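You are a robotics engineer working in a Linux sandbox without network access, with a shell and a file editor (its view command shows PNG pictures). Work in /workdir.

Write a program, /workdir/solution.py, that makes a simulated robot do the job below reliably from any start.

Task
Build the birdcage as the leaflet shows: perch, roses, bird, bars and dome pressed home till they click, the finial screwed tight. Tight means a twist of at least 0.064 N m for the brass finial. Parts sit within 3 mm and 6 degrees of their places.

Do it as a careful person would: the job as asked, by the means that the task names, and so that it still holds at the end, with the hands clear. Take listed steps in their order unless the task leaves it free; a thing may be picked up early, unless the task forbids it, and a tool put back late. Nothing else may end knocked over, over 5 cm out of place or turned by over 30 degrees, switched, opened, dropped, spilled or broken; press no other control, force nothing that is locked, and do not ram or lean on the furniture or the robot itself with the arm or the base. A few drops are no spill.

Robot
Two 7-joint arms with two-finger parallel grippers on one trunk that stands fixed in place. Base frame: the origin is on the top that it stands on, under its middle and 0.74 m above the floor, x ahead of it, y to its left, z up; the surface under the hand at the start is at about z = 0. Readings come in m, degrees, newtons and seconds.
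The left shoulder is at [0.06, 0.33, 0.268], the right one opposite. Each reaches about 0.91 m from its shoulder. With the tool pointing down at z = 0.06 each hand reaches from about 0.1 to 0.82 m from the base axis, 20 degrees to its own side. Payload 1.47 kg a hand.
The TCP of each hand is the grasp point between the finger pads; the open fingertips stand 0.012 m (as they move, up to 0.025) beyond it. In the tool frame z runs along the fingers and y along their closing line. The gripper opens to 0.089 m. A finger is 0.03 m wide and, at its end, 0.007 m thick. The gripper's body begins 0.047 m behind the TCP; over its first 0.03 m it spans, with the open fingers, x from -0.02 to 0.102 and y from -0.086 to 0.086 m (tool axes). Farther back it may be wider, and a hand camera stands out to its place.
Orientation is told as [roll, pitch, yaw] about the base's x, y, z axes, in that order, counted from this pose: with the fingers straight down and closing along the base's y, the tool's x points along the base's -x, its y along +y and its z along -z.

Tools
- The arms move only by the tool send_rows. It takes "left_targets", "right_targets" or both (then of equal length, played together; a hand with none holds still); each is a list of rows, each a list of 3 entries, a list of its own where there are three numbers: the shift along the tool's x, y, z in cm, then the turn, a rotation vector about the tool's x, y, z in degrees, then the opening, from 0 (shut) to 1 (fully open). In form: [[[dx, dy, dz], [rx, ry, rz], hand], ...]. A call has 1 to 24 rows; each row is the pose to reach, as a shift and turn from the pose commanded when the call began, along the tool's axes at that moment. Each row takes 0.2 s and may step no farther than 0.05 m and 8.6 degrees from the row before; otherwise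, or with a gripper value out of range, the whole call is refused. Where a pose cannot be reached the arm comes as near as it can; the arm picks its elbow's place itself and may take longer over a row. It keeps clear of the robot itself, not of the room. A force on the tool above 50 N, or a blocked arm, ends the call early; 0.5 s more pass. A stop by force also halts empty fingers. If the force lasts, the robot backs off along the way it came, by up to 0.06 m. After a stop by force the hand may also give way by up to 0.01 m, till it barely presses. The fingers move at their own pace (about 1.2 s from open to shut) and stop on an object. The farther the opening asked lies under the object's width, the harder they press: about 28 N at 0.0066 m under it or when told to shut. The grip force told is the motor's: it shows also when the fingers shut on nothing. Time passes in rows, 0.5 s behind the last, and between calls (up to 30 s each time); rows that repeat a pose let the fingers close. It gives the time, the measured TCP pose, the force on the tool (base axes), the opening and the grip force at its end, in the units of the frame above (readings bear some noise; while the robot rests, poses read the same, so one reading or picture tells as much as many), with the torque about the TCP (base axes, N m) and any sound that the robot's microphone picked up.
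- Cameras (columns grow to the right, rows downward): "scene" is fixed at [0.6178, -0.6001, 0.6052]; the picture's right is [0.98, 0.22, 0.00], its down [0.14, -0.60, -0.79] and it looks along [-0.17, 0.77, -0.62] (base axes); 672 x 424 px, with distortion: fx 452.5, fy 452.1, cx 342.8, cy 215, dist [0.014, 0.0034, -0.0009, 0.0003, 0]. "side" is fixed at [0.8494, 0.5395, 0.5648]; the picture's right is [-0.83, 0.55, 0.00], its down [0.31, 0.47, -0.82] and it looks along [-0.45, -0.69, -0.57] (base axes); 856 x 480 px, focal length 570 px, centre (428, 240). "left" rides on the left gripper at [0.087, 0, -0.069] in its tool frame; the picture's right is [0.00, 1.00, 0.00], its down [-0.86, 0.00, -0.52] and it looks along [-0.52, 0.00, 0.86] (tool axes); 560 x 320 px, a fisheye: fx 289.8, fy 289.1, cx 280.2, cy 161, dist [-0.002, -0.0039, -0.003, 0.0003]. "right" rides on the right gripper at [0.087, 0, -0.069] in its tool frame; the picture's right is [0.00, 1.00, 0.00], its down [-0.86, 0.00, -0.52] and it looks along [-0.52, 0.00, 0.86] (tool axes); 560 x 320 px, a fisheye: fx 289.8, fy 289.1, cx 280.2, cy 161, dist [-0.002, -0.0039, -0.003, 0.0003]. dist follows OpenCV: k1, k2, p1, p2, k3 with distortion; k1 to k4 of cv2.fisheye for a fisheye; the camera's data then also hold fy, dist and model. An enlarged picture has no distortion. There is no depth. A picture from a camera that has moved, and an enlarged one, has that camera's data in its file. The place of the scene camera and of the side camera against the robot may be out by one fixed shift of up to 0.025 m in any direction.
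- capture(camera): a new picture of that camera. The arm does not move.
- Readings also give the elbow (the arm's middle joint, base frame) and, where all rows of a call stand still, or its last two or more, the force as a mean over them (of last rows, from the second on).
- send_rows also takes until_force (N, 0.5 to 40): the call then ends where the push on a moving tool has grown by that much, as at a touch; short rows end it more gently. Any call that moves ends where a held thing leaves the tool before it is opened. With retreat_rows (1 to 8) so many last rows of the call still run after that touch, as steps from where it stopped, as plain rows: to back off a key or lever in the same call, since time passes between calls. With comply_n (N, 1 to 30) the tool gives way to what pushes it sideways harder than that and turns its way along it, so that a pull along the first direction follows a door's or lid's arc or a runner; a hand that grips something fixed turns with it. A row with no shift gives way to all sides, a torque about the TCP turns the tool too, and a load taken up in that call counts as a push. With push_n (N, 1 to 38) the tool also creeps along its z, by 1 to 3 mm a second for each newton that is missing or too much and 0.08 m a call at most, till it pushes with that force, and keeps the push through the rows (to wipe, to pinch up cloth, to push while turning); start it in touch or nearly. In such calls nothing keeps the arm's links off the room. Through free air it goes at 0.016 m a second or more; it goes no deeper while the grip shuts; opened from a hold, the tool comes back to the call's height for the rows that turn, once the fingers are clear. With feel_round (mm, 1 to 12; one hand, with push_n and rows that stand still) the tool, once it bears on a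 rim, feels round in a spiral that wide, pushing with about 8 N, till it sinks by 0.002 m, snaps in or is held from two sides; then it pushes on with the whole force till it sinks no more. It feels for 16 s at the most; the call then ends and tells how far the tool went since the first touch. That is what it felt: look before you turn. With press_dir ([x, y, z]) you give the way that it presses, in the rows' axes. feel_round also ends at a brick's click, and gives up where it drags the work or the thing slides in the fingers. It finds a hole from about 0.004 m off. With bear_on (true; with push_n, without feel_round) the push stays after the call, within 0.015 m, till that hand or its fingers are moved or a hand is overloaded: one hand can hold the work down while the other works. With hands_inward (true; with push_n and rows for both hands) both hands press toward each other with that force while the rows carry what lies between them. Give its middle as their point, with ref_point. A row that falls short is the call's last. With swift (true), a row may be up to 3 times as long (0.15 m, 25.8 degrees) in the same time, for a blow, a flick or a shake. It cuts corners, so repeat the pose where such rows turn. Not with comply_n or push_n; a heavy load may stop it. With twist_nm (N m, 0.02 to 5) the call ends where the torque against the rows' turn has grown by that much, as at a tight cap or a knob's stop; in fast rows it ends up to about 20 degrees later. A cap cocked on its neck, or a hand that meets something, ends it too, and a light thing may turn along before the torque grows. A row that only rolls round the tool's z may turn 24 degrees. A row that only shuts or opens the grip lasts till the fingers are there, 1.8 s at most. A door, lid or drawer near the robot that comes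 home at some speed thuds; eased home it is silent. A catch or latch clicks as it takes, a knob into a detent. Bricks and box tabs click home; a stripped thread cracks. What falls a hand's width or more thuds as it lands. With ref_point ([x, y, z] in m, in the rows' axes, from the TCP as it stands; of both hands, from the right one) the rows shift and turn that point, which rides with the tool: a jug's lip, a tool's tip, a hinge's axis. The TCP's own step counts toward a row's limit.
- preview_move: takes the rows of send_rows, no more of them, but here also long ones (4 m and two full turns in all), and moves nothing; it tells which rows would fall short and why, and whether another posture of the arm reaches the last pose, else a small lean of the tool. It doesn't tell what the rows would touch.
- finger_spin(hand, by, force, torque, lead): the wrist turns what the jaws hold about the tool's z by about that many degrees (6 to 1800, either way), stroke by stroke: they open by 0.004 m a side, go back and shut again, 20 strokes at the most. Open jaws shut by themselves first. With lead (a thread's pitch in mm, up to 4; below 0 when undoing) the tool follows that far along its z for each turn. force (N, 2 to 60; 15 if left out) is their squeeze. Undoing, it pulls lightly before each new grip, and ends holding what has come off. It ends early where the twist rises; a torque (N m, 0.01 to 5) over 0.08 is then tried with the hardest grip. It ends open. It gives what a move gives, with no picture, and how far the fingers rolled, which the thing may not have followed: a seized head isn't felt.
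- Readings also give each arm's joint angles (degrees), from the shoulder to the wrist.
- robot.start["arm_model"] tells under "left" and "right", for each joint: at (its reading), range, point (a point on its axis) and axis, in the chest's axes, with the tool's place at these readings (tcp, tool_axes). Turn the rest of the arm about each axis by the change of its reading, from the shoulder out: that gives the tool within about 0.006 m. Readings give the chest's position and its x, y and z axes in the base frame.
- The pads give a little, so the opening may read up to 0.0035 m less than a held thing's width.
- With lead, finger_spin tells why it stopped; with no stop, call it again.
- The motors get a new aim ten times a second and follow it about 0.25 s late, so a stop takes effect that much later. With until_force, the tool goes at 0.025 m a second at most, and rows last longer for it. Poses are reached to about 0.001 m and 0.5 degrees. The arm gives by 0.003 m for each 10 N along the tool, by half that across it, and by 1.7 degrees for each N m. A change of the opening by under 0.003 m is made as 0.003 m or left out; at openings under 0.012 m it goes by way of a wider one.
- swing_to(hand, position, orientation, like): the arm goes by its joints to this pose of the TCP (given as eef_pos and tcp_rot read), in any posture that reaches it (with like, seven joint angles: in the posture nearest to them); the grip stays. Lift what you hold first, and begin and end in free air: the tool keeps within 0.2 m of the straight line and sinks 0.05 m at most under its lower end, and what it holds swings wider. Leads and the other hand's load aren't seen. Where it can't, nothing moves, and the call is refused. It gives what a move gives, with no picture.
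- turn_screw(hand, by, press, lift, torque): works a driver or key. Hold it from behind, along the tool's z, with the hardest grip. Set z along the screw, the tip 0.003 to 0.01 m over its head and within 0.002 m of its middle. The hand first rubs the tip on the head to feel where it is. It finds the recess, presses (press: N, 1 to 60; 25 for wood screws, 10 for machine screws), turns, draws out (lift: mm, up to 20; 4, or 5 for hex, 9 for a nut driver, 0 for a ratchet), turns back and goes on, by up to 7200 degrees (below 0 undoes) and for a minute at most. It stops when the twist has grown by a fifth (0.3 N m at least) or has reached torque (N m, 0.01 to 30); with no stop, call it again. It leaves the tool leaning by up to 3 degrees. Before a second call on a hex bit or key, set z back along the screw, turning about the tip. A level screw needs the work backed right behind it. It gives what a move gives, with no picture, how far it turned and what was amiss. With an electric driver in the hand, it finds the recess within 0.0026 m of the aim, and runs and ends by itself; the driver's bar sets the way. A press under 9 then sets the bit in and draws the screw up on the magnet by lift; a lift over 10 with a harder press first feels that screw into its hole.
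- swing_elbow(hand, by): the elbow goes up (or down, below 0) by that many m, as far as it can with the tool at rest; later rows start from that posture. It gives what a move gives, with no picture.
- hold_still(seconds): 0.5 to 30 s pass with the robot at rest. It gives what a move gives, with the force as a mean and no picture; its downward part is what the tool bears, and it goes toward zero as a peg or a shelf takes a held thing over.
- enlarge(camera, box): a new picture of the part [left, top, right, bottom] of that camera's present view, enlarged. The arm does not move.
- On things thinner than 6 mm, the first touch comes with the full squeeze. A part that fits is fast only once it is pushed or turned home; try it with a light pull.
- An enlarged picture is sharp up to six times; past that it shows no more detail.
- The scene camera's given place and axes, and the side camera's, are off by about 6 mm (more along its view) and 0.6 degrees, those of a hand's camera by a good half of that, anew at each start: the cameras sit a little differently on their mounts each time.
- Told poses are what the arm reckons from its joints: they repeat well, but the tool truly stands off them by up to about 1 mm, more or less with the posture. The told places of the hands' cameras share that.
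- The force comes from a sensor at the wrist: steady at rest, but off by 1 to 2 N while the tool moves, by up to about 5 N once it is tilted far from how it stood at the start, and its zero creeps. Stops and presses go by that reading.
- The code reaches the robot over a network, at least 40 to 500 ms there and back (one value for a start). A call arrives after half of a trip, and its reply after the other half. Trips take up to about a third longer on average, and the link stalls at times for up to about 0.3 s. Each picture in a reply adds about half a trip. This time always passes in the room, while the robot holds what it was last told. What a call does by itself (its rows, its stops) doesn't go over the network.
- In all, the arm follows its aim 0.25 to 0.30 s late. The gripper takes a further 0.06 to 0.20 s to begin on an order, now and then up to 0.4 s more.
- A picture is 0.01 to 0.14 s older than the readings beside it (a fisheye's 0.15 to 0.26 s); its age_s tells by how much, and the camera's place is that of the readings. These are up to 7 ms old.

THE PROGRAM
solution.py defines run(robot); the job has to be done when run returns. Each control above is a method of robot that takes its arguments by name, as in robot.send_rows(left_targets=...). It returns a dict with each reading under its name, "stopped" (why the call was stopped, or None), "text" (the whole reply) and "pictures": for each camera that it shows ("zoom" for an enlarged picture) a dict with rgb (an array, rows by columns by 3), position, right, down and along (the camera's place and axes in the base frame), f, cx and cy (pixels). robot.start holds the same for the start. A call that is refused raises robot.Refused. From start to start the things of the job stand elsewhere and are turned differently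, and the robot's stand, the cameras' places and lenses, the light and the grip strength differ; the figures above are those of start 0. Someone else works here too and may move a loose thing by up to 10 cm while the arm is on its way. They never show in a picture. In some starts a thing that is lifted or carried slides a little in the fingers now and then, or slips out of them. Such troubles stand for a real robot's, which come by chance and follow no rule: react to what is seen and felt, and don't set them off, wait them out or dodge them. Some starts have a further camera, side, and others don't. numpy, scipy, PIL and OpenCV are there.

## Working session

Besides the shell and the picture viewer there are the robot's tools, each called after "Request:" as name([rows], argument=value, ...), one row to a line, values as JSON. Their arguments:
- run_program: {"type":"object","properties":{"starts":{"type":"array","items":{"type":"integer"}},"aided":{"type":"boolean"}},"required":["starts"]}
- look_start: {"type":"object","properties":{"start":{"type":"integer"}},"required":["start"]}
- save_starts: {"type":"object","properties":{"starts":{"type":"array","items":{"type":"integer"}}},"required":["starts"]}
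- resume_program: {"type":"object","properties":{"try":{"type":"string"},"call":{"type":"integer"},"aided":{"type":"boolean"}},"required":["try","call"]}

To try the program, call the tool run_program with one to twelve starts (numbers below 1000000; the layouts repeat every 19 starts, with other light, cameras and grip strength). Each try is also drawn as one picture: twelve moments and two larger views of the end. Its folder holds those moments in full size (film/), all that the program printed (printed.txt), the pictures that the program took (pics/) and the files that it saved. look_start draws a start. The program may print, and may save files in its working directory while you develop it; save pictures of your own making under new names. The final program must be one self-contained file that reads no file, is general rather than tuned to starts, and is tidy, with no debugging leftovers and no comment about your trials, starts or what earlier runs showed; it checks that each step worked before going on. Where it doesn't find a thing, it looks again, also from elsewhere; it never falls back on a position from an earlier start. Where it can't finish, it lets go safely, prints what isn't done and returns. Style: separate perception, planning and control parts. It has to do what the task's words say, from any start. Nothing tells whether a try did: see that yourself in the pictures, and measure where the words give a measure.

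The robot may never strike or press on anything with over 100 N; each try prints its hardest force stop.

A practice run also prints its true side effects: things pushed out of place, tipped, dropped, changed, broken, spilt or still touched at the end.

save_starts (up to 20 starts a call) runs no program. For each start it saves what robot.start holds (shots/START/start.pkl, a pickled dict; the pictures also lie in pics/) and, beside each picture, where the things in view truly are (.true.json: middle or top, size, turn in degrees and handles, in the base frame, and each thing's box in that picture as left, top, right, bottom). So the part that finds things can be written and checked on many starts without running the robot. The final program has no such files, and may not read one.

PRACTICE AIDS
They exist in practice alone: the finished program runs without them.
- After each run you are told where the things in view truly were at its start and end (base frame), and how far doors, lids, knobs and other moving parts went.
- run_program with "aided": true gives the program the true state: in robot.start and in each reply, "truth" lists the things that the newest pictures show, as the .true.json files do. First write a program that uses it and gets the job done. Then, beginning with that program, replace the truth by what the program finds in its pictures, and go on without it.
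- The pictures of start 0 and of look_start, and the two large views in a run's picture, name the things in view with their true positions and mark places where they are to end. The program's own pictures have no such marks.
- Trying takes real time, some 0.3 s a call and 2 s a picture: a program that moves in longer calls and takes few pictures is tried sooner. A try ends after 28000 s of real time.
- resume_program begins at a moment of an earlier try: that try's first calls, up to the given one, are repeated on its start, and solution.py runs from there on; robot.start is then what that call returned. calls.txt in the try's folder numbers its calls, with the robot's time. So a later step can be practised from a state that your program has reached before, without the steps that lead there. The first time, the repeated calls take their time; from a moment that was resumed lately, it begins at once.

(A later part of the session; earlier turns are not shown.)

```bash
cd /workdir; wc -l src/*.py; cat src/a_geometry.py src/b_shapes.py
```

```text
   103 src/a_geometry.py
   181 src/b_shapes.py
   276 src/c_vision.py
   394 src/d_finding.py
   477 src/e_planning.py
   232 src/f_control.py
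   381 src/g_job.py
  2044 total
"""Builds the birdcage: perch, roses, bird, bars, ring, dome and finial, in the leaflet's order.

The file has six parts: geometry, the shapes of the parts, perception, planning, control and the job.
Lengths are in metres and angles in degrees, except in the shapes, which are given in millimetres.
"""
import contextlib
import copy
import functools
import heapq
import itertools
from dataclasses import dataclass, replace

import cv2
import numpy as np
from scipy.spatial import cKDTree
from scipy.spatial.transform import Rotation

# ======================================================================================================
# Geometry: a pose is a 4 x 4 matrix
# ======================================================================================================

MM = 0.001
X, Y, Z = np.eye(3)
ORIGIN = np.zeros(3)
FINGERS_DOWN = np.diag([-1.0, 1.0, -1.0])


def unit(vector):
    vector = np.asarray(vector, float)
    return vector / np.linalg.norm(vector)


def turn(axis, angle):
    return cv2.Rodrigues(unit(axis) * np.radians(angle))[0]


def turn_vector(rotation):
    return Rotation.from_matrix(rotation).as_rotvec()


def heading(angle):
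    return turn(Z, angle)[:, 0]


def bearing(vector):
    return np.degrees(np.arctan2(vector[1], vector[0]))


def angle_between(a, b):
    return np.degrees(np.arccos(np.clip(unit(a) @ unit(b), -1, 1)))


def axes(z, x):
    """The rotation with this z axis whose x axis lies nearest to x."""
    z = unit(z)
    x = unit(x - z * (z @ x))
    return np.column_stack([x, np.cross(z, x), z])


def pose(rotation=np.eye(3), position=ORIGIN):
    result = np.eye(4)
    result[:3, :3], result[:3, 3] = rotation, position
    return result


def inverse(frame):
    return pose(frame[:3, :3].T, -frame[:3, :3].T @ frame[:3, 3])


def carry(frame, points):
    return np.asarray(points) @ frame[:3, :3].T + frame[:3, 3]


def shifted(frame, shift):
    return pose(frame[:3, :3], frame[:3, 3] + shift)


def twisted(frame, twist, pivot):
    """The frame shifted by twist[:3] and turned about the pivot by the rotation vector twist[3:]."""
    rotation = cv2.Rodrigues(np.asarray(twist[3:], float))[0]
    return pose(rotation, pivot - rotation @ pivot + twist[:3]) @ frame


def twist_to(start, end):
    """The shift and the rotation vector, about the start's origin, that lead from one pose to another."""
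    return np.r_[end[:3, 3] - start[:3, 3], turn_vector(end[:3, :3] @ start[:3, :3].T)]


def turned_from(start, end):
    """How far one pose is turned against another, clockwise as seen from above: from -45 to 315 degrees."""
    return (bearing(start[:3, 0]) - bearing(end[:3, 0]) + 45) % 360 - 45


def between(start, end, share):
    return twisted(start, twist_to(start, end) * share, start[:3, 3])


def fingers_down(position, yaw):
    return pose(turn(Z, yaw) @ FINGERS_DOWN, position)


def backed(tool, distance):
    return shifted(tool, -distance * tool[:3, 2])


# ======================================================================================================
# Shapes: unions of convex solids, each given by points on its surface. A part's origin is the middle of
# the face with which it bears on its seat, and its z axis points up when it is fitted.
# ======================================================================================================

class Shape:
    """solids make the outline; each of the rings is a centre and the radii of level circles that show there."""

    def __init__(self, solids, rings=(), known_by_rings=False):
        self.solids = [np.asarray(solid) * MM for solid in solids]
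        self.rings = [(np.array(centre) * MM, np.array(radii) * MM) for centre, *radii in rings]
        self.known_by_rings = known_by_rings
        points = np.vstack(self.solids)
        self.middle = (points.min(0) + points.max(0)) / 2
        self.radius = np.linalg.norm(points - self.middle, axis=1).max()
        self.cloud = thinned(points, 2 * MM)
        self.outlined_up_to = points[:, 2].max() + MM

    def foot(self):
        """This shape with only its peg and the face that it bears on outlined."""
        foot = copy.copy(self)
        foot.outlined_up_to = 0.5 * MM
        return foot


def thinned(points, spacing):
    return points[np.unique(np.round(points / spacing), axis=0, return_index=True)[1]]


def circle(radius, height, count=48):
    angles = np.linspace(0, 2 * np.pi, count, endpoint=False)
    return np.column_stack([radius * np.cos(angles), radius * np.sin(angles), np.full(count, height)])


def lathe(*profile, count=48):
    """A convex solid of revolution through these (height, radius) pairs."""
    heights, radii = np.array(profile, float).T
    levels = np.union1d(heights, np.arange(heights[0], heights[-1], 4))
    return np.vstack([circle(np.interp(z, heights, radii), z, count) for z in levels])


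def ellipsoid(centre, radii, pitch=0, count=500):
    heights = np.linspace(-1, 1, count)
    angles = np.arange(count) * np.pi * (3 - np.sqrt(5))
    widths = np.sqrt(1 - heights ** 2)
    ball = np.column_stack([widths * np.cos(angles), widths * np.sin(angles), heights])
    return (ball * radii) @ turn(Y, pitch).T + centre


def rod(start, end, radius, end_radius=None):
    along = np.subtract(end, start)
    profile = (0, radius), (np.linalg.norm(along), radius if end_radius is None else end_radius)
    return carry(pose(axes(along, Y), start), lathe(*profile, count=16))


def block(low, high, spacing):
    """Points on the faces of a box."""
    ticks = [np.linspace(a, b, int(abs(b - a) / spacing) + 2) for a, b in zip(low, high)]
    points = np.stack(np.meshgrid(*ticks), axis=-1).reshape(-1, 3)
    return points[np.any((points == low) | (points == high), axis=1)]


def annulus(inner, outer, bottom, top, pieces=24):
    edges = [circle(radius, z, 4 * pieces) for radius in (inner, outer) for z in (bottom, top)]
    return [np.vstack([np.roll(edge, -4 * piece, 0)[:5] for edge in edges]) for piece in range(pieces)]


def spun(points, angles):
    return [np.asarray(points) @ turn(Z, angle).T for angle in angles]


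# The plinth's x axis points to the side on which the roses stand.
BAR_ANGLES = 22.5 + 45 * np.arange(8)
BAR_HOLES = spun([52, 0, 0], BAR_ANGLES)
ROSE_HOLES = [np.array([19.9, side * 21, 0]) for side in (-1, 1)]

PLINTH_BODY = [np.vstack([lathe((-17, 63), (-4, 63), (0, 60.5), count=96)] + [circle(r, 0) for r in range(5, 60, 5)])]
PLINTH_HOLES = ([(ORIGIN, 4.15, 5.55)] + [(hole, 2.2, 3.65) for hole in ROSE_HOLES]
                + [(hole, 3.1, 4.55) for hole in BAR_HOLES])
PLINTH = Shape(PLINTH_BODY)
PERCH = Shape([lathe((-10, 2.9), (-8.9, 3.95), (0, 3.95)), lathe((0, 9), (2.8, 9), (6.5, 5)),
               lathe((6.5, 5), (16.4, 6.75), (29.5, 5)), lathe((29.5, 5), (33.5, 7), (40, 7), (41, 6.1))])
ROSE = Shape([lathe((-9, 1.1), (-7.9, 1.9), (0, 1.9)), lathe((0, 4.8), (1, 5)),
              lathe((1.5, 14), (3, 15.3), (8, 13), (13, 5))])
BIRD = Shape([lathe((-9, 1.1), (-7.9, 1.9), (0, 1.9)), lathe((0, 5), (3, 5)),
              ellipsoid((0, 0, 12.2), (17.4, 10.8, 11)), ellipsoid((-12.3, 0, 24.2), (7.45, 7.45, 7.45)),
              rod((-18, 0, 24.2), (-24.7, 0, 24.2), 2, 0.2), ellipsoid((20, 0, 20), (11.9, 5.9, 2.2), -32)]
             + [ellipsoid((3.4, side * 8.3, 14.5), (11.5, 3, 5.2), -14) for side in (-1, 1)])
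BAR = Shape([lathe((-10, 2), (-9, 2.95), (0, 2.95)), lathe((0, 5), (3.7, 5), (6.5, 3.2)), lathe((6.5, 3), (88, 3)),
             lathe((88, 3), (93, 6), (99.3, 6), (100, 5.3)), lathe((100, 2.95), (107, 2.95), (110, 1.5))])
RING = Shape(annulus(43, 61, 0, 9), [((0, 0, 9), 43.3), ((0, 0, 9), 60.5)]
             + [(hole + (0, 0, 9), 3.4) for hole in BAR_HOLES], True)
RIB = [(45 * np.cos(angle), 0, 3.3 + 45 * np.sin(angle)) for angle in np.radians(np.linspace(0, 78, 7))]
DOME = Shape(annulus(40, 42.8, -7, 0) + annulus(40, 48, 0, 3.2)
             + [piece for ends in zip(RIB, RIB[1:]) for piece in spun(rod(*ends, 1.6), BAR_ANGLES)]
             + [lathe((45, 11), (61, 11), (62, 10)), lathe((62, 3), (70, 3), (71, 2.2))],
             [((0, 0, 3.2), 40), ((0, 0, 62), 10), ((0, 0, 71), 2.2)])
FINIAL = Shape([lathe((0, 9.3), (3, 12), (12, 12), (22, 3)), lathe((22, 3), (27, 1))])
STAND = Shape([lathe((-14, 9), (0, 6.5))], [(ORIGIN, 6.5)])


@dataclass(frozen=True, eq=False)
class Kind:
    name: str
    shape: Shape
    colour: str
    count: int
    period: int          # the turn about its z axis after which it looks the same; 0 for a round thing
    rests: tuple         # the ways it may rest: (what is up in its own frame, mm above the surface)
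    peg: float = 0.0     # how far it reaches into its seat
    entry: float = 4.5 * MM      # the depth from which on it is surely in the seat and not on its rim
    force: float = 30.0          # the most newtons with which it is pressed home

    def alike(self, place, step=15):
        """All the poses that can't be told from this one."""
        if not self.period:
            place = pose(axes(place[:3, 2], Z + X / 20), place[:3, 3])
        return [place @ pose(turn(Z, angle)) for angle in range(0, 360, self.period or step)]


plinth = Kind('plinth', PLINTH, 'mint', 1, 0, ((Z, 0),))
ring = Kind('ring', RING, 'mint', 1, 45, ((Z, 8), (Z, 0)), 10 * MM, force=8)
dome = Kind('dome', DOME, 'white', 1, 45, ((Z, 0),), 7 * MM, 3.2 * MM)
bird = Kind('bird', BIRD, 'blue', 1, 360,
            ((Z, 5), *(((-0.07, side * 0.94, tilt), 0) for side in (-1, 1) for tilt in (-0.35, 0.35))), 9 * MM)
rose = Kind('rose', ROSE, 'mauve green', 2, 0, ((Z, 0), (Z, 5), ((0.65, 0, 0.76), 0), (-Z, 0)), 9 * MM, 3.5 * MM, 14)
finial = Kind('finial', FINIAL, 'brass', 1, 0, ((Z, 0), (X, 0), ((0.79, 0, -0.61), 0)), 9 * MM, 2 * MM)
perch = Kind('perch', PERCH, 'wood', 1, 0, (((1, 0, -0.055), 0),), 10 * MM)
bar = Kind('bar', BAR, 'white', 8, 0, ((X, 0),), 10 * MM)
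stand = Kind('stand', STAND, 'wood', 24, 0, ((Z, 0),))

# What each part is fitted to, in the plinth's frame.
HOLES = Shape(PLINTH_BODY, PLINTH_HOLES, True)
HOSTS = {perch: HOLES, rose: HOLES, bird: HOLES, bar: HOLES,
         ring: Shape([solid / MM + hole for hole in BAR_HOLES for solid in BAR.solids[2:]]),
         dome: Shape(annulus(43, 61, 100, 109), [(hole + (0, 0, 109), 3.4) for hole in BAR_HOLES], True),
         finial: Shape([solid / MM + (0, 0, 109) for solid in DOME.solids], [((0, 0, 171), 10), ((0, 0, 180), 2.2)])}

BOARD_HEIGHT, PLINTH_TOP = 11 * MM, 28 * MM
LEAFLET_HEIGHT, LEAFLET_SLOPE = 0.27, 1.45
FULL_OPENING = 0.0888


@dataclass(eq=False)
class Thing:
    kind: Kind
    place: np.ndarray
    score: float = 0.0

    @property
    def middle(self):
        return carry(self.place, self.kind.shape.middle)

    @property
    def cloud(self):
        return carry(self.place, self.kind.shape.cloud)


def fingertips(opening):
    """How far the fingertips stand beyond the tool's centre point; the fingers swing on 55 mm links."""
    return np.sqrt(0.055 ** 2 - (opening / 2 - 0.0089) ** 2) - 0.03


@functools.lru_cache(maxsize=None)
def gripper_boxes(opening):
    """The lowest and highest corners of boxes, in the tool's frame, that together hold the gripper."""
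    tip, pad = fingertips(opening) / MM, opening / 2 / MM
    knuckle, knuckle_height = (np.interp(opening, (0, 0.03, FULL_OPENING), at) for at in ((55, 69, 89), (-25, -34, -54)))
    side = [((-16, pad, tip - 42), (16, pad + 6.5, tip)), ((-10, pad, tip - 50), (10, pad + 13.5, tip - 9)),
            ((-16, pad, -80), (16, pad + 30, tip - 42)), ((-17, pad, -95), (17, knuckle, knuckle_height))]
    other_side = [((low[0], -high[1], low[2]), (high[0], -low[1], high[2])) for low, high in side]
    body = [((-24, -54, -80), (32, 54, -45)), ((-41, -54, -190), (41, 54, -80)), ((-59, -19, -123), (-30, 19, -79)),
            ((30, -16, -130), (80, 16, -85)), ((74, -16, -105), (112, 16, -64))]
    return np.array(side + other_side + body) * MM


@functools.lru_cache(maxsize=None)
def gripper_solids(opening):
    return [block(low, high, 6 * MM) for low, high in gripper_boxes(opening)]
```

```bash
cd /workdir; cat src/c_vision.py
```

```text
# ======================================================================================================
# Perception, part 1: pictures, and fitting the outline of a shape to the edges in them
# ======================================================================================================

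DIRECTIONS = 12       # edge directions told apart when searching
CLEAR_EDGE = 2.0      # change of colour per pixel from which on an edge counts in full
USUAL_BOARD_HUE = np.array([0.28, -0.01])
COLOURS = (           # log(red / green) and log(blue / green), less those of the pink board
    ('pink', 0, 0), ('pink', 0.09, -0.01), ('mint', -0.35, -0.08), ('mint', -0.33, -0.03), ('white', -0.22, -0.05),
    ('white', -0.13, -0.09), ('blue', -0.44, 0.09), ('mauve', -0.07, 0.22), ('mauve', 0.1, 0.14), ('mauve', 0.1, 0.35),
    ('green', -0.33, -0.52), ('wood', -0.07, -0.28), ('wood', 0.04, -0.38), ('brass', 0, -0.8))


def hues(rgb):
    logs = np.log(cv2.GaussianBlur(rgb.astype(np.float32), (0, 0), 0.8) + 4)
    return logs[..., ::2] - logs[..., 1:2]


def board_hue(rgb, expected):
    """The hue of the pink board in a picture, which stands for the cast of the camera and the light."""
    seen = hues(rgb)[::3, ::3].reshape(-1, 2)
    pinkish = np.all(np.abs(seen - expected - (0.03, -0.02)) < (0.17, 0.14), axis=1)
    return np.median(seen[pinkish], axis=0) if pinkish.mean() > 0.08 else expected


class Picture:
    """The colours and the edges of one picture, and the lens that took it."""

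    def __init__(self, data, cast):
        lab = cv2.cvtColor(data['rgb'].astype(np.float32) / 255, cv2.COLOR_RGB2Lab)
        self.size = np.array(lab.shape[1::-1])
        self.focal = np.array([data['f'], data.get('fy', data['f'])])
        self.centre = np.array([data['cx'], data['cy']])
        self.fisheye = np.array(data['dist']) if data.get('model') == 'fisheye' else None
        self.smooth = cv2.GaussianBlur(lab * np.float32([1, 2, 2]), (0, 0), 0.9)
        red, blue = np.moveaxis(hues(data['rgb']) - np.float32(cast), 2, 0)
        self._colours = np.uint8(np.argmin([(red - colour[1]) ** 2 + (blue - colour[2]) ** 2 for colour in COLOURS], axis=0))
        self._edges = {}

    def coloured(self, names):
        return np.array([colour[0] in names.split() for colour in COLOURS])[self._colours]

    def bent(self, angle):
        return angle * np.polyval(np.r_[self.fisheye[::-1], 1], angle ** 2)

    def project(self, points):
        if self.fisheye is None:
            flat = points[:, :2] / np.maximum(points[:, 2:], MM)
        else:
            across = np.maximum(np.hypot(points[:, 0], points[:, 1]), 1e-9)
            flat = points[:, :2] * (self.bent(np.minimum(np.arctan2(across, points[:, 2]), 1.4)) / across)[:, None]
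        return flat * self.focal + self.centre

    def rays(self, pixels):
        flat = (pixels - self.centre) / self.focal
        if self.fisheye is not None:
            angle = seen = np.maximum(np.linalg.norm(flat, axis=1), 1e-9)
            for _ in range(4):
                angle = angle + seen - self.bent(angle)
            flat = flat * (np.tan(angle) / seen)[:, None]
        return np.column_stack([flat, np.ones(len(flat))])

    def contains(self, pixels, margin=2):
        return np.all((pixels >= margin) & (pixels < self.size - margin - 1), axis=-1)

    def edges(self, cell):
        """For each direction, how clear (0 to 255) an edge across it lies in each cell of so many pixels."""
        if cell not in self._edges:
            dx, dy = (cv2.Sobel(self.smooth, -1, *order, scale=1 / 8) for order in ((1, 0), (0, 1)))
            xx, xy, yy = (cv2.blur((a * b).sum(2), (3, 3)) for a, b in ((dx, dx), (dx, dy), (dy, dy)))
            strength = np.sqrt(np.abs(xx + yy)) + 1e-6
            cosine, sine = (xx - yy) / strength ** 2, 2 * xy / strength ** 2
            maps = []
            for angle in np.arange(DIRECTIONS) * 2 * np.pi / DIRECTIONS:
                agrees = np.clip(3 * (cosine * np.float32(np.cos(angle)) + sine * np.float32(np.sin(angle))) - 1.6, 0, 1)
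                clear = agrees * strength ** 2 / (strength ** 2 + CLEAR_EDGE ** 2)
                maps.append(np.uint8(255 * cv2.blur(clear, (cell | 1, cell | 1))[::cell, ::cell] + 0.5))
            self._edges[cell] = np.array(maps)
        return self._edges[cell]


@dataclass
class View:
    """A picture, the pose of its camera, and a mask of what stands in front of the things looked for."""
    picture: Picture
    camera: np.ndarray
    hidden: np.ndarray

    def project(self, points):
        return self.picture.project(carry(inverse(self.camera), np.atleast_2d(points)))

    def pixel_size(self, point):
        return np.linalg.norm(point - self.camera[:3, 3]) / self.picture.focal[0]

    def shows(self, pixels):
        return self.picture.contains(pixels) & (looked_up(self.hidden, pixels) == 0)

    def ray(self, pixel):
        return unit(self.camera[:3, :3] @ self.picture.rays(pixel[None])[0])

    def relative_to(self, frame):
        return replace(self, camera=inverse(frame) @ self.camera)

    def silhouette(self, solids, place, depth=np.inf):
        mask = np.zeros(self.hidden.shape, np.uint8)
        for solid in solids:
            local = carry(inverse(self.camera) @ place, solid)
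            local = local[(local[:, 2] > 5 * MM) & (np.linalg.norm(local, axis=1) < depth)]
            if len(local) > 2:
                hull = cv2.convexHull(np.clip(self.picture.project(local), -9000, 9000).astype(np.float32))
                cv2.fillConvexPoly(mask, np.round(hull * 16).astype(np.int32), 1, shift=4)
        return mask

    def behind(self, solids, place, margin=1.5 * MM, depth=np.inf):
        """This view, with these solids, as far as they are nearer than depth, added to what hides."""
        width = 2 * int(margin / self.pixel_size(place[:3, 3]) + 1.5) + 1
        return replace(self, hidden=self.hidden | cv2.dilate(self.silhouette(solids, place, depth), np.ones((width, width))))


def looked_up(image, pixels):
    columns, rows = np.moveaxis(np.clip(np.round(pixels).astype(int), 0, np.array(image.shape[1::-1]) - 1), -1, 0)
    return image[rows, columns]


def sampled(image, pixels):
    return cv2.remap(image, pixels.astype(np.float32), None, cv2.INTER_LINEAR, borderMode=cv2.BORDER_REPLICATE)


def along_polygon(points, pixels, spacing):
    """Evenly spaced places on a closed polygon: their points in space, their pixels and their normals."""
    sides = np.roll(pixels, -1, 0) - pixels
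    lengths = np.linalg.norm(sides, axis=1) + 1e-9
    ends = np.cumsum(lengths)
    places = np.arange(spacing / 2, ends[-1], spacing)
    side = np.searchsorted(ends, places)
    share = (1 - (ends[side] - places) / lengths[side])[:, None]
    return (points[side] + share * (np.roll(points, -1, 0) - points)[side], pixels[side] + share * sides[side],
            sides[side, ::-1] * (1, -1) / lengths[side, None])


def border(solids, local, view, spacing):
    """The curve round the silhouette of solids that have this pose in the camera's frame."""
    covered, borders = np.zeros(view.hidden.shape, np.uint8), []
    for solid in solids:
        pixels = np.clip(view.picture.project(carry(local, solid)), -2000, 2000)
        hull = cv2.convexHull(pixels.astype(np.float32), returnPoints=False)[:, 0]
        cv2.fillConvexPoly(covered, np.round(pixels[hull] * 16).astype(np.int32), 1, shift=4)
        borders.append(along_polygon(solid[hull], pixels[hull], spacing))
    return chosen(joined(borders), lambda _, pixels, normals: looked_up(covered, pixels + 2 * normals) == 0)


def outline(shape, place, view):
    """The visible curves of a shape, each as points in its own frame, their pixels and their normals."""
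    local = inverse(view.camera) @ place
    spacing = max(2.0, 0.5 * MM / view.pixel_size(carry(place, shape.middle)))
    curves = []
    for centre, radii in shape.rings:
        if inverse(local)[2, 3] > centre[2]:
            circles = [circle(radius, 0, 48 if radius < 20 * MM else 128) + centre for radius in radii]
            curves.append(joined([along_polygon(points, view.picture.project(carry(local, points)), spacing)
                                  for points in circles]))
    if not (curves and shape.known_by_rings):
        curves.append(border(shape.solids, local, view, spacing))
    return [chosen(curve, lambda points, pixels, _: view.shows(pixels) & (points[:, 2] < shape.outlined_up_to))
            for curve in curves]


def joined(curves):
    return tuple(map(np.vstack, zip(*curves)))


def chosen(curve, test):
    keep = test(*curve)
    return tuple(column[keep] for column in curve)


def best_shift(view, pixels, normals, reach, pixel_size):
    """The shift in the picture, up to reach, that lays most of an outline on edges, and how much it lays."""
    cell = int(np.clip(0.6 * MM / pixel_size, 1, 4))
    maps = view.picture.edges(cell)
    every = max(1, len(pixels) // 200)
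    steps = np.arange(-int(reach / pixel_size / cell + 1), int(reach / pixel_size / cell + 1) + 1)
    direction = np.round(np.arctan2(normals[::every, 1], normals[::every, 0]) / np.pi * DIRECTIONS).astype(int)
    cells = np.round(pixels[::every] / cell).astype(int)
    columns = np.clip(cells[:, 0, None, None] + steps[None, None, :], 0, maps.shape[2] - 1)
    rows = np.clip(cells[:, 1, None, None] + steps[None, :, None], 0, maps.shape[1] - 1)
    scores = maps[direction[:, None, None] % DIRECTIONS, rows, columns].mean(0) / 255
    row, column = np.unravel_index(np.argmax(scores), scores.shape)
    return steps[[column, row]] * cell, scores[row, column]


def nearest_edges(view, pixels, normals, reach):
    """How far along each normal the clearest near edge lies (pixels), and how clear it is (0 to 1)."""
    steps = np.arange(-int(2 * reach) - 3, int(2 * reach) + 4) / 2
    across = pixels[:, None] + steps[:, None] * normals[:, None]
    sideways = (normals[:, ::-1] * (1, -1))[:, None]
    left, middle, right = (sampled(view.picture.smooth, across + side * sideways) for side in (-1.5, 0, 1.5))
    profile = (left + middle + right) / 3
    change = np.linalg.norm(profile[:, 2:] - profile[:, :-2], axis=2)
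    askew = np.linalg.norm(left - right, axis=2)[:, 1:-1] / 3
    inner = change[:, 1:-1]
    peaks = (inner >= change[:, :-2]) & (inner > change[:, 2:])
    worth = np.maximum(inner - askew[:, 1:-1], 0) * peaks
    best = np.argmax(np.sqrt(worth) * np.exp(-0.5 * (steps[2:-2] / reach) ** 2), axis=1)
    index = np.arange(len(best))
    before, peak, after = (change[index, best + step] for step in range(3))
    offset = steps[2:-2][best] + np.clip(0.25 * (after - before) / np.maximum(2 * peak - before - after, 1e-6), -0.5, 0.5)
    worth = worth[index, best]
    return offset, worth ** 2 / (worth ** 2 + CLEAR_EDGE ** 2)


def spread(shift, tilt):
    """How far a pose may be off: shifts in mm and turns in degrees, each one number or one per axis."""
    return np.r_[np.broadcast_to(shift, 3) * MM, np.radians(np.broadcast_to(tilt, 3))]


FIXED = spread(1e-3, 1e-3)


@dataclass
class Fit:
    place: np.ndarray
    score: float                  # the share of the visible outline that lies on edges
    camera_error: np.ndarray      # a correction that all the cameras share, in their own axes


def fit(shape, guess, views, leeway, reach=4 * MM, pivot=None, camera_leeway=FIXED):
    """The pose near the guess at which the shape's outline lies best on the edges of all the views."""
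    pivot = carry(guess, shape.middle) if pivot is None else pivot
    scale = np.r_[leeway, camera_leeway]
    free = np.flatnonzero(scale > np.r_[FIXED, FIXED])
    state = np.zeros(12)

    def placed(state):
        values = state * scale
        return twisted(guess, values[:6], pivot), twisted(np.eye(4), values[6:], ORIGIN)

    def misses(state, matches):
        place, error = placed(state)
        return np.concatenate([
            ((view.picture.project(carry(inverse(view.camera @ error) @ place, points)) - pixels) * normals).sum(1) / noise
            for view, points, pixels, normals, _, noise in matches])

    def matched(stage):
        place, error = placed(state)
        for view in views:
            seen, size = replace(view, camera=view.camera @ error), view.pixel_size(pivot)
            curves = outline(shape, place, seen)
            for points, pixels, normals in curves if stage == 'by curve' else [joined(curves)]:
                if len(points) < 10:
                    continue
                if stage in ('as a whole', 'by curve'):
                    shift, _ = best_shift(seen, pixels, normals, reach if stage == 'as a whole' else 2.5 * MM, size)
                    yield view, points, pixels + shift, normals, np.ones(len(points)), max(MM / size, 2)
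                else:
                    width = max(stage / size, 1.5)
                    offsets, clear = nearest_edges(seen, pixels, normals, width)
                    yield view, points, pixels + offsets[:, None] * normals, normals, clear, width / 2

    for stage in ['as a whole', 'by curve' if shape.known_by_rings else 1.5 * MM, MM, 0.7 * MM, 0.5 * MM, 0.35 * MM]:
        matches = list(matched(stage))
        if not matches:
            return Fit(guess, 0.0, np.eye(4))
        clear = np.concatenate([match[4] for match in matches])
        for step in range(3):
            miss = misses(state, matches)
            if step == 0:
                slopes = np.column_stack([misses(state + 1e-3 * np.eye(12)[i], matches) - miss for i in free]) / 1e-3
            weights = 0.2 * clear / (1 if step == 0 and isinstance(stage, str) else 1 + miss ** 2) ** 2
            state[free] -= np.linalg.solve(slopes.T @ (slopes * weights[:, None]) + np.eye(len(free)),
                                           slopes.T @ (weights * miss) + state[free])
    on_edges = clear * (np.abs(misses(state, matches)) < 2)
    place, error = placed(state)
    return Fit(place, on_edges.mean(), error)
```

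```bash
cd /workdir; cat src/d_finding.py
```

```text
# ======================================================================================================
# Perception, part 2: finding the things on the table
# ======================================================================================================

CELL = 2 * MM
TABLE = np.array([[0.18, -0.62], [0.66, 0.62]])      # the corners of the area that is searched
BUD, PETALS, CALYX = np.outer((8.5, 3, -1), Z) * MM  # the middles of a rose's parts
SEEN, SURE = 0.17, 0.35                              # scores from which on a thing is taken to be there


def area_round(point, radius):
    return np.array([point[:2] - radius, point[:2] + radius])


def cells_of(area):
    return np.stack(np.meshgrid(*(np.arange(low, high, CELL) for low, high in area.T), indexing='ij'), axis=-1)


def ground_map(views, colour, cells, height):
    """For each cell at this height, the share of the views that show this colour there; steep views count most."""
    points = np.insert(cells.reshape(-1, 2), 2, height, axis=1)
    coloured, seen = 0, 1e-9
    for view in views:
        pixels, rays = view.project(points), view.camera[:3, 3] - points
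        weight = view.shows(pixels) * (rays[:, 2] ** 2 / (rays ** 2).sum(1)) ** 4
        coloured, seen = coloured + weight * looked_up(view.picture.coloured(colour), pixels), seen + weight
    return (coloured / seen).reshape(cells.shape[:2]).astype(np.float32)


def largest_patch(views, colour, area, height):
    """The places in the largest patch of this colour, with its gaps closed and its thin parts left out."""
    cells = cells_of(area)
    mask = (ground_map(views, colour, cells, height) > 0.5).astype(np.uint8)
    for operation in (cv2.MORPH_CLOSE, cv2.MORPH_OPEN):
        mask = cv2.morphologyEx(mask, operation, np.ones((7, 7)))
    count, labels, sizes, _ = cv2.connectedComponentsWithStats(mask)
    return cells[labels == (1 + np.argmax(sizes[1:, cv2.CC_STAT_AREA]) if count > 1 else -1)]


def resting(kind, up, lift):
    """A pose in which the kind rests on a surface at height 0, with its middle over the origin."""
    rotation = axes(up, X + Z / 100).T
    middle, lowest = rotation @ kind.shape.middle, (kind.shape.cloud @ rotation[2]).min()
    return pose(rotation, (-middle[0], -middle[1], lift * MM - lowest))


@functools.lru_cache(maxsize=None)
def attitudes(kind):
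    return [pose(turn(Z, angle)) @ resting(kind, up, lift) for up, lift in kind.rests
            for angle in np.arange(0, (kind.period or 1) if abs(up[2]) == 1 else 360, 7.5)]


def footprint(shape, place):
    """A filter for ground maps that gives 1 where the shape's plan is filled and all round it is empty."""
    half = int(shape.radius / CELL) + 5
    plan = np.zeros((2 * half + 1, 2 * half + 1), np.uint8)
    for solid in shape.solids:
        hull = cv2.convexHull((carry(place, solid)[:, 1::-1] / CELL + half).astype(np.float32))
        cv2.fillConvexPoly(plan, np.round(hull * 16).astype(np.int32), 1, shift=4)
    margin = cv2.dilate(plan, np.ones((7, 7))) - cv2.dilate(plan, np.ones((3, 3)))
    return (plan / plan.sum() - 0.6 * margin / margin.sum()).astype(np.float32)


def colour_share(kind, place, views):
    """How much of what the views show of the kind's silhouette has the kind's colour."""
    masks = [view.silhouette(kind.shape.solids, place) > view.hidden for view in views]
    return (sum(view.picture.coloured(kind.colour)[mask].sum() for view, mask in zip(views, masks))
            / max(sum(mask.sum() for mask in masks), 1))


def edge_share(shape, place, view, reach):
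    _, pixels, normals = joined(outline(shape, place, view))
    size = view.pixel_size(carry(place, shape.middle))
    return best_shift(view, pixels, normals, reach, size)[1] if len(pixels) >= 10 else 0.0


def leeway_of(kind, place):
    """How far a resting thing may be off a guess; one that stands upright hardly leans."""
    height, tilt = (0.3, 0.2) if kind in (plinth, stand) else (1, 0.5 if place[2, 2] > 0.999 else 5)
    return spread((5, 5, height), (tilt, tilt, 6))


def sharpest(views, points):
    """For each place of a camera, the view that shows these points best."""
    best = {}
    for view in sorted(views, key=lambda view: -view.pixel_size(points[0])):
        share, place = view.picture.contains(view.project(points)).mean(), tuple(np.round(view.camera[:3, 3], 2))
        if share > (0.9 if place in best else 0.4):
            best[place] = view
    return list(best.values())


def distinct(things):
    """The things that fit well enough, best first, and each only once."""
    kept = []
    for thing in sorted(things, key=lambda thing: -thing.score):
        if thing.score > SEEN and all(np.linalg.norm(thing.middle - other.middle) > 0.015 for other in kept):
            kept.append(thing)
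    return kept


def fit_held(load, views):
    """Fits a thing in the fingers to views from all round it: first as a whole, then by the peg that has to enter."""
    shape, peg = load.kind.shape, -load.kind.peg / 2 * Z
    first = fit(shape.foot() if load.kind is rose else shape, load.place, views, spread(3, 5), 8 * MM,
                camera_leeway=spread(1, 0.1))
    if load.kind is finial:
        return first
    views = [replace(view, camera=view.camera @ first.camera_error) for view in views]
    return fit(shape.foot(), first.place, views, spread(1, 0.3), 1.5 * MM, carry(first.place, peg), spread(0.3, 0.01))


def rose_marks(view, point):
    """A rose near a point shows its bud or its calyx: which, at what pixel, and the hull round its petals; or None."""
    size, (column, row) = view.pixel_size(point), view.project(point)[0]
    rows, columns = np.ogrid[:len(view.hidden), :len(view.hidden[0])]
    near = (view.hidden == 0) & (np.hypot(columns - column, rows - row) < 0.03 / size)
    mauve, green = (view.picture.coloured(colour) & near for colour in rose.colour.split())
    lightness, red, yellow = np.moveaxis(view.picture.smooth, 2, 0)

    def peak(image):
        return np.unravel_index(np.argmax(cv2.GaussianBlur(np.float32(image), (0, 0), 3 * MM / size)), image.shape)

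    def patch(mask, pixel):
        labels = cv2.connectedComponents(np.uint8(cv2.GaussianBlur(np.float32(mask), (0, 0), 1.2 * MM / size) > 0.08))[1]
        return mask & (labels == labels[pixel]) & (np.hypot(columns - pixel[1], rows - pixel[0]) < 0.022 / size)

    def hull(mask):
        return np.float32(cv2.convexHull(cv2.findNonZero(np.uint8(mask))))

    mark, pixel = BUD, peak((red - yellow) / (lightness + 10) * mauve)
    petals = patch(mauve, pixel)
    flower = patch(mauve | green, peak(green))
    if min((flower & mauve).sum(), (flower & green).sum() / 2) * size ** 2 > 60 * MM ** 2:
        within = cv2.fillConvexPoly(np.zeros_like(view.hidden), np.int32(hull(flower & mauve)), 1) > 0
        if (green & within).sum() > 0.25 * (mauve & within).sum():
            mark, pixel, petals = CALYX, peak(green & within), flower
    if petals.sum() * size ** 2 < 60 * MM ** 2 or not view.shows(pixel[::-1] + circle(6 * MM / size, 0, 12)[:, :2]).all():
        return None
    return mark, np.array(pixel[::-1]), hull(petals)


def centre_of(hull):
    moments = cv2.moments(hull)
    return np.array([moments['m10'], moments['m01']]) / max(moments['m00'], 1)


def overlap(hull, other):
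    """The area that two hulls share, over that which they cover together."""
    shared = cv2.intersectConvexConvex(hull, other)[0]
    return shared / (cv2.contourArea(hull) + cv2.contourArea(other) - shared)


def fit_rose(guesses, views):
    """A rose's ragged edge tells little; it is placed, from the best of these guesses, by its marks and its hull."""
    middle = carry(guesses[0], ROSE.middle)
    sightings = [(view, *marks) for view in views for marks in [rose_marks(view, middle)] if marks]
    sightings = [sighting for sighting in sightings if sighting[0].pixel_size(middle) < MM] or sightings

    def fitted(guess):
        slopes, misses, overlaps = [np.diag([0.02, 0.02, 0.5])], [ORIGIN], []
        for view, mark, marked, hull in sightings:
            facing = (view.camera[:3, 3] - middle) @ guess[:3, :3] @ (mark - PETALS) > 0
            petals = cv2.convexHull(np.float32(view.project(carry(guess, ROSE.solids[-1]))))
            overlaps.append(facing * overlap(hull, np.float32(petals + centre_of(hull) - centre_of(petals))))
            whole = min(1.1 * cv2.contourArea(hull) / cv2.contourArea(petals), 1) ** 6
            for point, pixel, weight in zip(carry(guess, (mark, PETALS)), (marked, centre_of(hull)), (1, whole)):
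                slopes.append(weight * axes(view.ray(pixel), X + Y)[:, :2].T)
                misses.append(slopes[-1] @ (view.camera[:3, 3] - point))
        shift, (squares,) = np.linalg.lstsq(np.vstack(slopes), np.concatenate(misses))[:2]
        likeness = np.exp(-squares / len(sightings) / (3 * MM) ** 2) * np.mean(overlaps) ** 2
        return Thing(rose, shifted(guess, shift), likeness)

    return max(map(fitted, guesses), key=lambda thing: thing.score) if sightings else Thing(rose, guesses[0])


class Scene:
    """What is known of the table: the board, the leaflet, the loose things and what is built so far."""

    def __init__(self):
        self.table = TABLE                    # the corners of the part of that area that is table
        self.board = pose(), np.zeros(2)      # its pose, and half its size
        self.leaflet = 0, 0, 0                # the x of its foot, and its least and greatest y
        self.known = False                    # whether the things are still thought to be where they were seen
        self.loose = []
        self.plinth = None
        self.built = []                       # the fitted things, with their places told in the plinth's frame

    def cage(self):
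        if self.plinth is None:
            return []
        return [self.plinth] + [Thing(thing.kind, self.plinth.place @ thing.place) for thing in self.built]

    def things(self, *besides):
        """All the things but these things and those of these kinds."""
        return [thing for thing in self.cage() + self.loose if thing not in besides and thing.kind not in besides]

    def of_kind(self, kind):
        return [thing for thing in self.loose if thing.kind is kind]

    def beyond_board(self, spots):
        """How far outside the board's edge these places (x, y) lie."""
        place, half = self.board
        return (np.abs((spots - place[:2, 3]) @ place[:2, :2]) - half).max(-1)

    def surface(self, spots):
        return BOARD_HEIGHT * (self.beyond_board(spots) < 0)

    def on_plinth(self, spots):
        return np.linalg.norm(spots - self.plinth.place[:2, 3], axis=-1) < 0.06

    def support(self, spot):
        """The height of what a thing rests on at a place (x, y)."""
        return PLINTH_TOP if self.plinth and self.on_plinth(spot) else self.surface(spot)

    def rests_at(self, kind, spot):
        return [shifted(place, (*spot, self.support(spot))) for place in attitudes(kind)]

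    def unsunk(self, kind, place):
        """This pose, raised if the kind would reach below the surface there."""
        cloud = carry(place, kind.shape.cloud)
        return shifted(place, max(self.surface(cloud.mean(0)[:2]) - cloud[:, 2].min(), 0) * Z)

    def behind_leaflet(self, spots, margin=0.0):
        """How far behind the leaflet's foot these places (x, y) lie; 0 before it and beside it."""
        foot, low, high = self.leaflet
        return np.maximum(foot - spots[..., 0], 0) * (spots[..., 1] > low - margin) * (spots[..., 1] < high + margin)

    def screened(self, view, point, others):
        """The view, with what stands between the camera and this point hidden, and all roses round about."""
        towards = point - view.camera[:3, 3]
        for thing in others:
            if np.linalg.norm(np.cross(thing.middle - point, unit(towards))) < thing.kind.shape.radius + 0.07:
                depth = np.inf if thing.kind is rose else np.linalg.norm(towards) - 6 * MM
                view = view.behind(thing.kind.shape.solids, thing.place, 0.5 * MM, depth)
        return view

    def read_fixtures(self, views):
        mint, pink = largest_patch(views, 'mint', TABLE, 0), largest_patch(views, 'pink', TABLE, BOARD_HEIGHT)
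        if len(mint):
            self.table = np.percentile(mint, (0.3, 99.7), axis=0)
        if len(pink):
            centre, size, angle = cv2.minAreaRect(pink.astype(np.float32))
            self.board = pose(turn(Z, angle), (*centre, 0)), np.array(size) / 2 + 7 * MM
        white = largest_patch(views, 'white', np.array([[TABLE[0, 0], -0.45], [0.32, 0.45]]), 0)
        if len(white):
            foot = np.percentile(white[:, 0], 99)
            self.leaflet = foot + CELL, *np.percentile(white[np.abs(white[:, 0] - foot + 0.01) < 0.006, 1], (0, 100))

    def misleading(self, colour, cells):
        """Where the floor, the leaflet or the board's rim may have this colour."""
        wrong = self.behind_leaflet(cells, 0.05) > 0.012
        if colour in ('wood', 'brass', 'white'):
            wrong |= np.any((cells < self.table[0] + 0.01) | (cells > self.table[1] - 0.01), axis=-1)
        if colour == 'white':
            wrong |= (self.behind_leaflet(cells - (0.012, 0)) > 0) | (np.abs(self.beyond_board(cells) + 0.005) < 0.01)
        return wrong

    def candidates(self, kind, views, area, most):
        """Groups of poses: one group for each of the spots where the colours best suit the kind."""
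        places, cells = attitudes(kind), cells_of(area)
        height = BOARD_HEIGHT + (17 if kind.colour == 'mint' else 9) * MM
        share = ground_map(views, kind.colour, cells, height) * ~self.misleading(kind.colour, cells)
        suits = np.zeros((len(places), *share.shape), np.float16)
        for suit, place in zip(suits, places):
            suit[:] = cv2.filter2D(share, -1, footprint(kind.shape, place), borderType=cv2.BORDER_CONSTANT)
        best, apart = suits.max(0), int(0.9 * kind.shape.radius / CELL) + 2
        for _ in range(most):
            peak = np.array(np.unravel_index(np.argmax(best), best.shape))
            if best[tuple(peak)] < 0.25:
                return
            low, high = np.maximum(peak - 4, 0), peak + 5
            near = suits[:, low[0]:high[0], low[1]:high[1]]
            group = []
            for index in np.argsort(-near.max((1, 2)))[:48]:
                spot = area[0] + CELL * (low + np.unravel_index(np.argmax(near[index]), near.shape[1:]))
                group.append(shifted(places[index], (*spot, self.surface(spot) if kind is plinth else self.support(spot))))
            yield group
            low = np.maximum(peak - apart, 0)
            best[low[0]:peak[0] + apart, low[1]:peak[1] + apart] = 0

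    def best_fit(self, kind, places, views, others):
        """The thing of this kind, fitted from the likeliest of these poses, that the views bear out best."""
        middle = carry(places[0], kind.shape.middle)
        views = [self.screened(view, middle, others) for view in sharpest(views, carry(places[0], kind.shape.cloud))]
        views.sort(key=lambda view: view.pixel_size(middle) * (1 if view.shows(view.project(middle))[0] else 3))
        views = views[:1 if kind is plinth else 3]
        if not views:
            return Thing(kind, places[0])
        if kind is rose:
            return fit_rose(self.rests_at(rose, middle[:2]), views)
        if len(places) > 3:
            places = sorted(places, key=lambda place: -sum(edge_share(kind.shape, place, view, 8 * MM)
                                                           for view in views[:2]))
            places = places[:3] + [place for place in places[3:] if place[2, 2] > 0.99][:1]

        def fitted(place, reach):
            result = fit(kind.shape, place, views, leeway_of(kind, place), reach)
            return Thing(kind, result.place, result.score)

        best = max((fitted(place, 8 * MM) for place in places), key=lambda thing: thing.score)
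        best = max(best, fitted(best.place, 2 * MM), key=lambda thing: thing.score)
        return Thing(kind, self.unsunk(kind, best.place), best.score * colour_share(kind, best.place, views))

    def find(self, kind, views, area, wanted, others, guesses=(), enough=SURE):
        """Up to so many things of this kind that the views show in the area, besides the other things."""
        found = distinct([self.best_fit(kind, [guess], views, others) for guess in guesses])
        sure = [thing for thing in found if thing.score > enough]
        if len(sure) < wanted:
            free = views
            for thing in others + sure:
                if thing.kind.colour == kind.colour:
                    free = [view.behind(thing.kind.shape.solids, thing.place) for view in free]
            groups = self.candidates(kind, free, area, wanted - len(sure) + 2)
            found = distinct(found + [self.best_fit(kind, group, views, others + sure) for group in groups])
        return found[:wanted]

    def read_things(self, views, missing, due):
        """Finds the stands and so many loose parts of each kind anew; the part that is due may have fallen into its seat."""
        stands = self.find(stand, views, TABLE, stand.count, self.cage()) + [
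            thing for thing in self.of_kind(stand) if thing.score > SURE]
        stands = [thing for thing in distinct(stands) if not self.on_plinth(thing.middle[:2])]
        seats = [pose(position=thing.place[:3, 3]) for thing in stands]
        earlier, self.loose = self.loose + [Thing(due.kind, shifted(self.plinth.place @ due.place, 2 * MM * Z))], []
        for kind in (ring, dome, bird, rose, finial, perch, bar):
            guesses = [thing.place for thing in earlier if thing.kind is kind] + (seats if kind in (perch, bar) else [])
            if missing[kind]:
                self.loose += self.find(kind, views, TABLE, missing[kind], self.things(), guesses)
        lying = [thing.cloud for thing in self.of_kind(perch) + self.of_kind(finial) if abs(thing.place[2, 2]) < 0.9]
        self.loose += [thing for thing in stands
                       if all(np.linalg.norm((cloud - thing.middle)[:, :2], axis=1).min() > 4 * MM for cloud in lying)]

    def cage_turned(self, place, views, step):
        """The plinth's pose, turned about its axis to where the free holes and the coloured parts show best."""
        seats = [thing.place[:3, 3] / MM for thing in self.built]
        free = [hole for hole in PLINTH_HOLES if not any(np.allclose(hole[0], seat) for seat in seats)]
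        holes = [Shape(PLINTH_BODY, [hole], True) for hole in free]

        def likeness(turned):
            return (sum(edge_share(hole, turned, view, 1.5 * MM) for hole in holes for view in views) / len(views)
                    + sum(3 * colour_share(thing.kind, turned @ thing.place, views)
                          for thing in self.built if thing.kind in (rose, bird)))

        return max((place @ pose(turn(Z, angle)) for angle in range(0, 360, step)), key=likeness)

    def read_plinth(self, views):
        """Finds the plinth by its rim and its turn by what is on it, and tells whether it is there."""
        found = self.best_fit(plinth, [self.plinth.place], views, self.cage()[1:]) if self.plinth else None
        if found is None or found.score < SURE:
            found = next(iter(self.find(plinth, views, TABLE, 1, [])), None)
        if found is None or found.score < 0.25:
            return False
        view = min(sharpest(views, found.cloud), key=lambda view: view.pixel_size(found.middle))
        start = pose(axes(Z, (self.plinth or found).place[:3, 0]), (*found.place[:2, 3], PLINTH_TOP))
        place = fit(PLINTH, start, [view], spread((5, 5, 0.01), 0.01), 8 * MM).place
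        self.plinth = Thing(plinth, self.cage_turned(place, [view], 3), found.score)
        return True

    def find_again(self, thing, view):
        """Looks for a loose thing round its place in a close view, and tells whether it is there."""
        found = self.find(thing.kind, [view], area_round(thing.middle, 0.03), 1, self.things(thing), [thing.place], 0.6)
        if found:
            thing.place, thing.score = found[0].place, found[0].score
        return bool(found)

    def refit(self, thing, views):
        """Sets a loose thing's place by close views, and tells whether the last of them bears that out."""
        views = [self.screened(view, thing.middle, self.things(thing)) for view in views]
        if thing.kind is rose:
            found = fit_rose(self.rests_at(rose, thing.middle[:2]), views[-3:])
            there = found.score > SURE and rose_marks(views[-1], thing.middle) is not None
            thing.place = found.place if there else thing.place
            return there
        shape = thing.kind.shape
        place = fit(shape, thing.place, views[-3:], leeway_of(thing.kind, thing.place), 4 * MM).place
        result = fit(shape, place, views[-1:], spread((1, 1, 0.1), 0.1), 2 * MM)
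        if result.score > 0.3:
            thing.place = self.unsunk(thing.kind, result.place)
        return result.score > 0.3

    def refit_cage(self, views, host):
        """Sets the plinth's place by close views of a host, and tells whether they bear that out."""
        place = self.plinth.place
        top = carry(place, host.cloud)[:, 2].max()
        for thing in self.things():
            if np.linalg.norm(thing.middle - self.plinth.middle) < 0.2 and thing.cloud[:, 2].max() > top + 3 * MM:
                views = [view.behind(thing.kind.shape.solids, thing.place) for view in views]
        result = fit(host, place, views, spread((4, 4, 1), (0.2, 0.2, 4)), 8 * MM)
        note('sight', result.score, twist_to(place, result.place) / spread(1, 1), views=views, shape=host, place=result.place)
        if result.score > 0.5:
            self.plinth.place = result.place
        return result.score > 0.5
```

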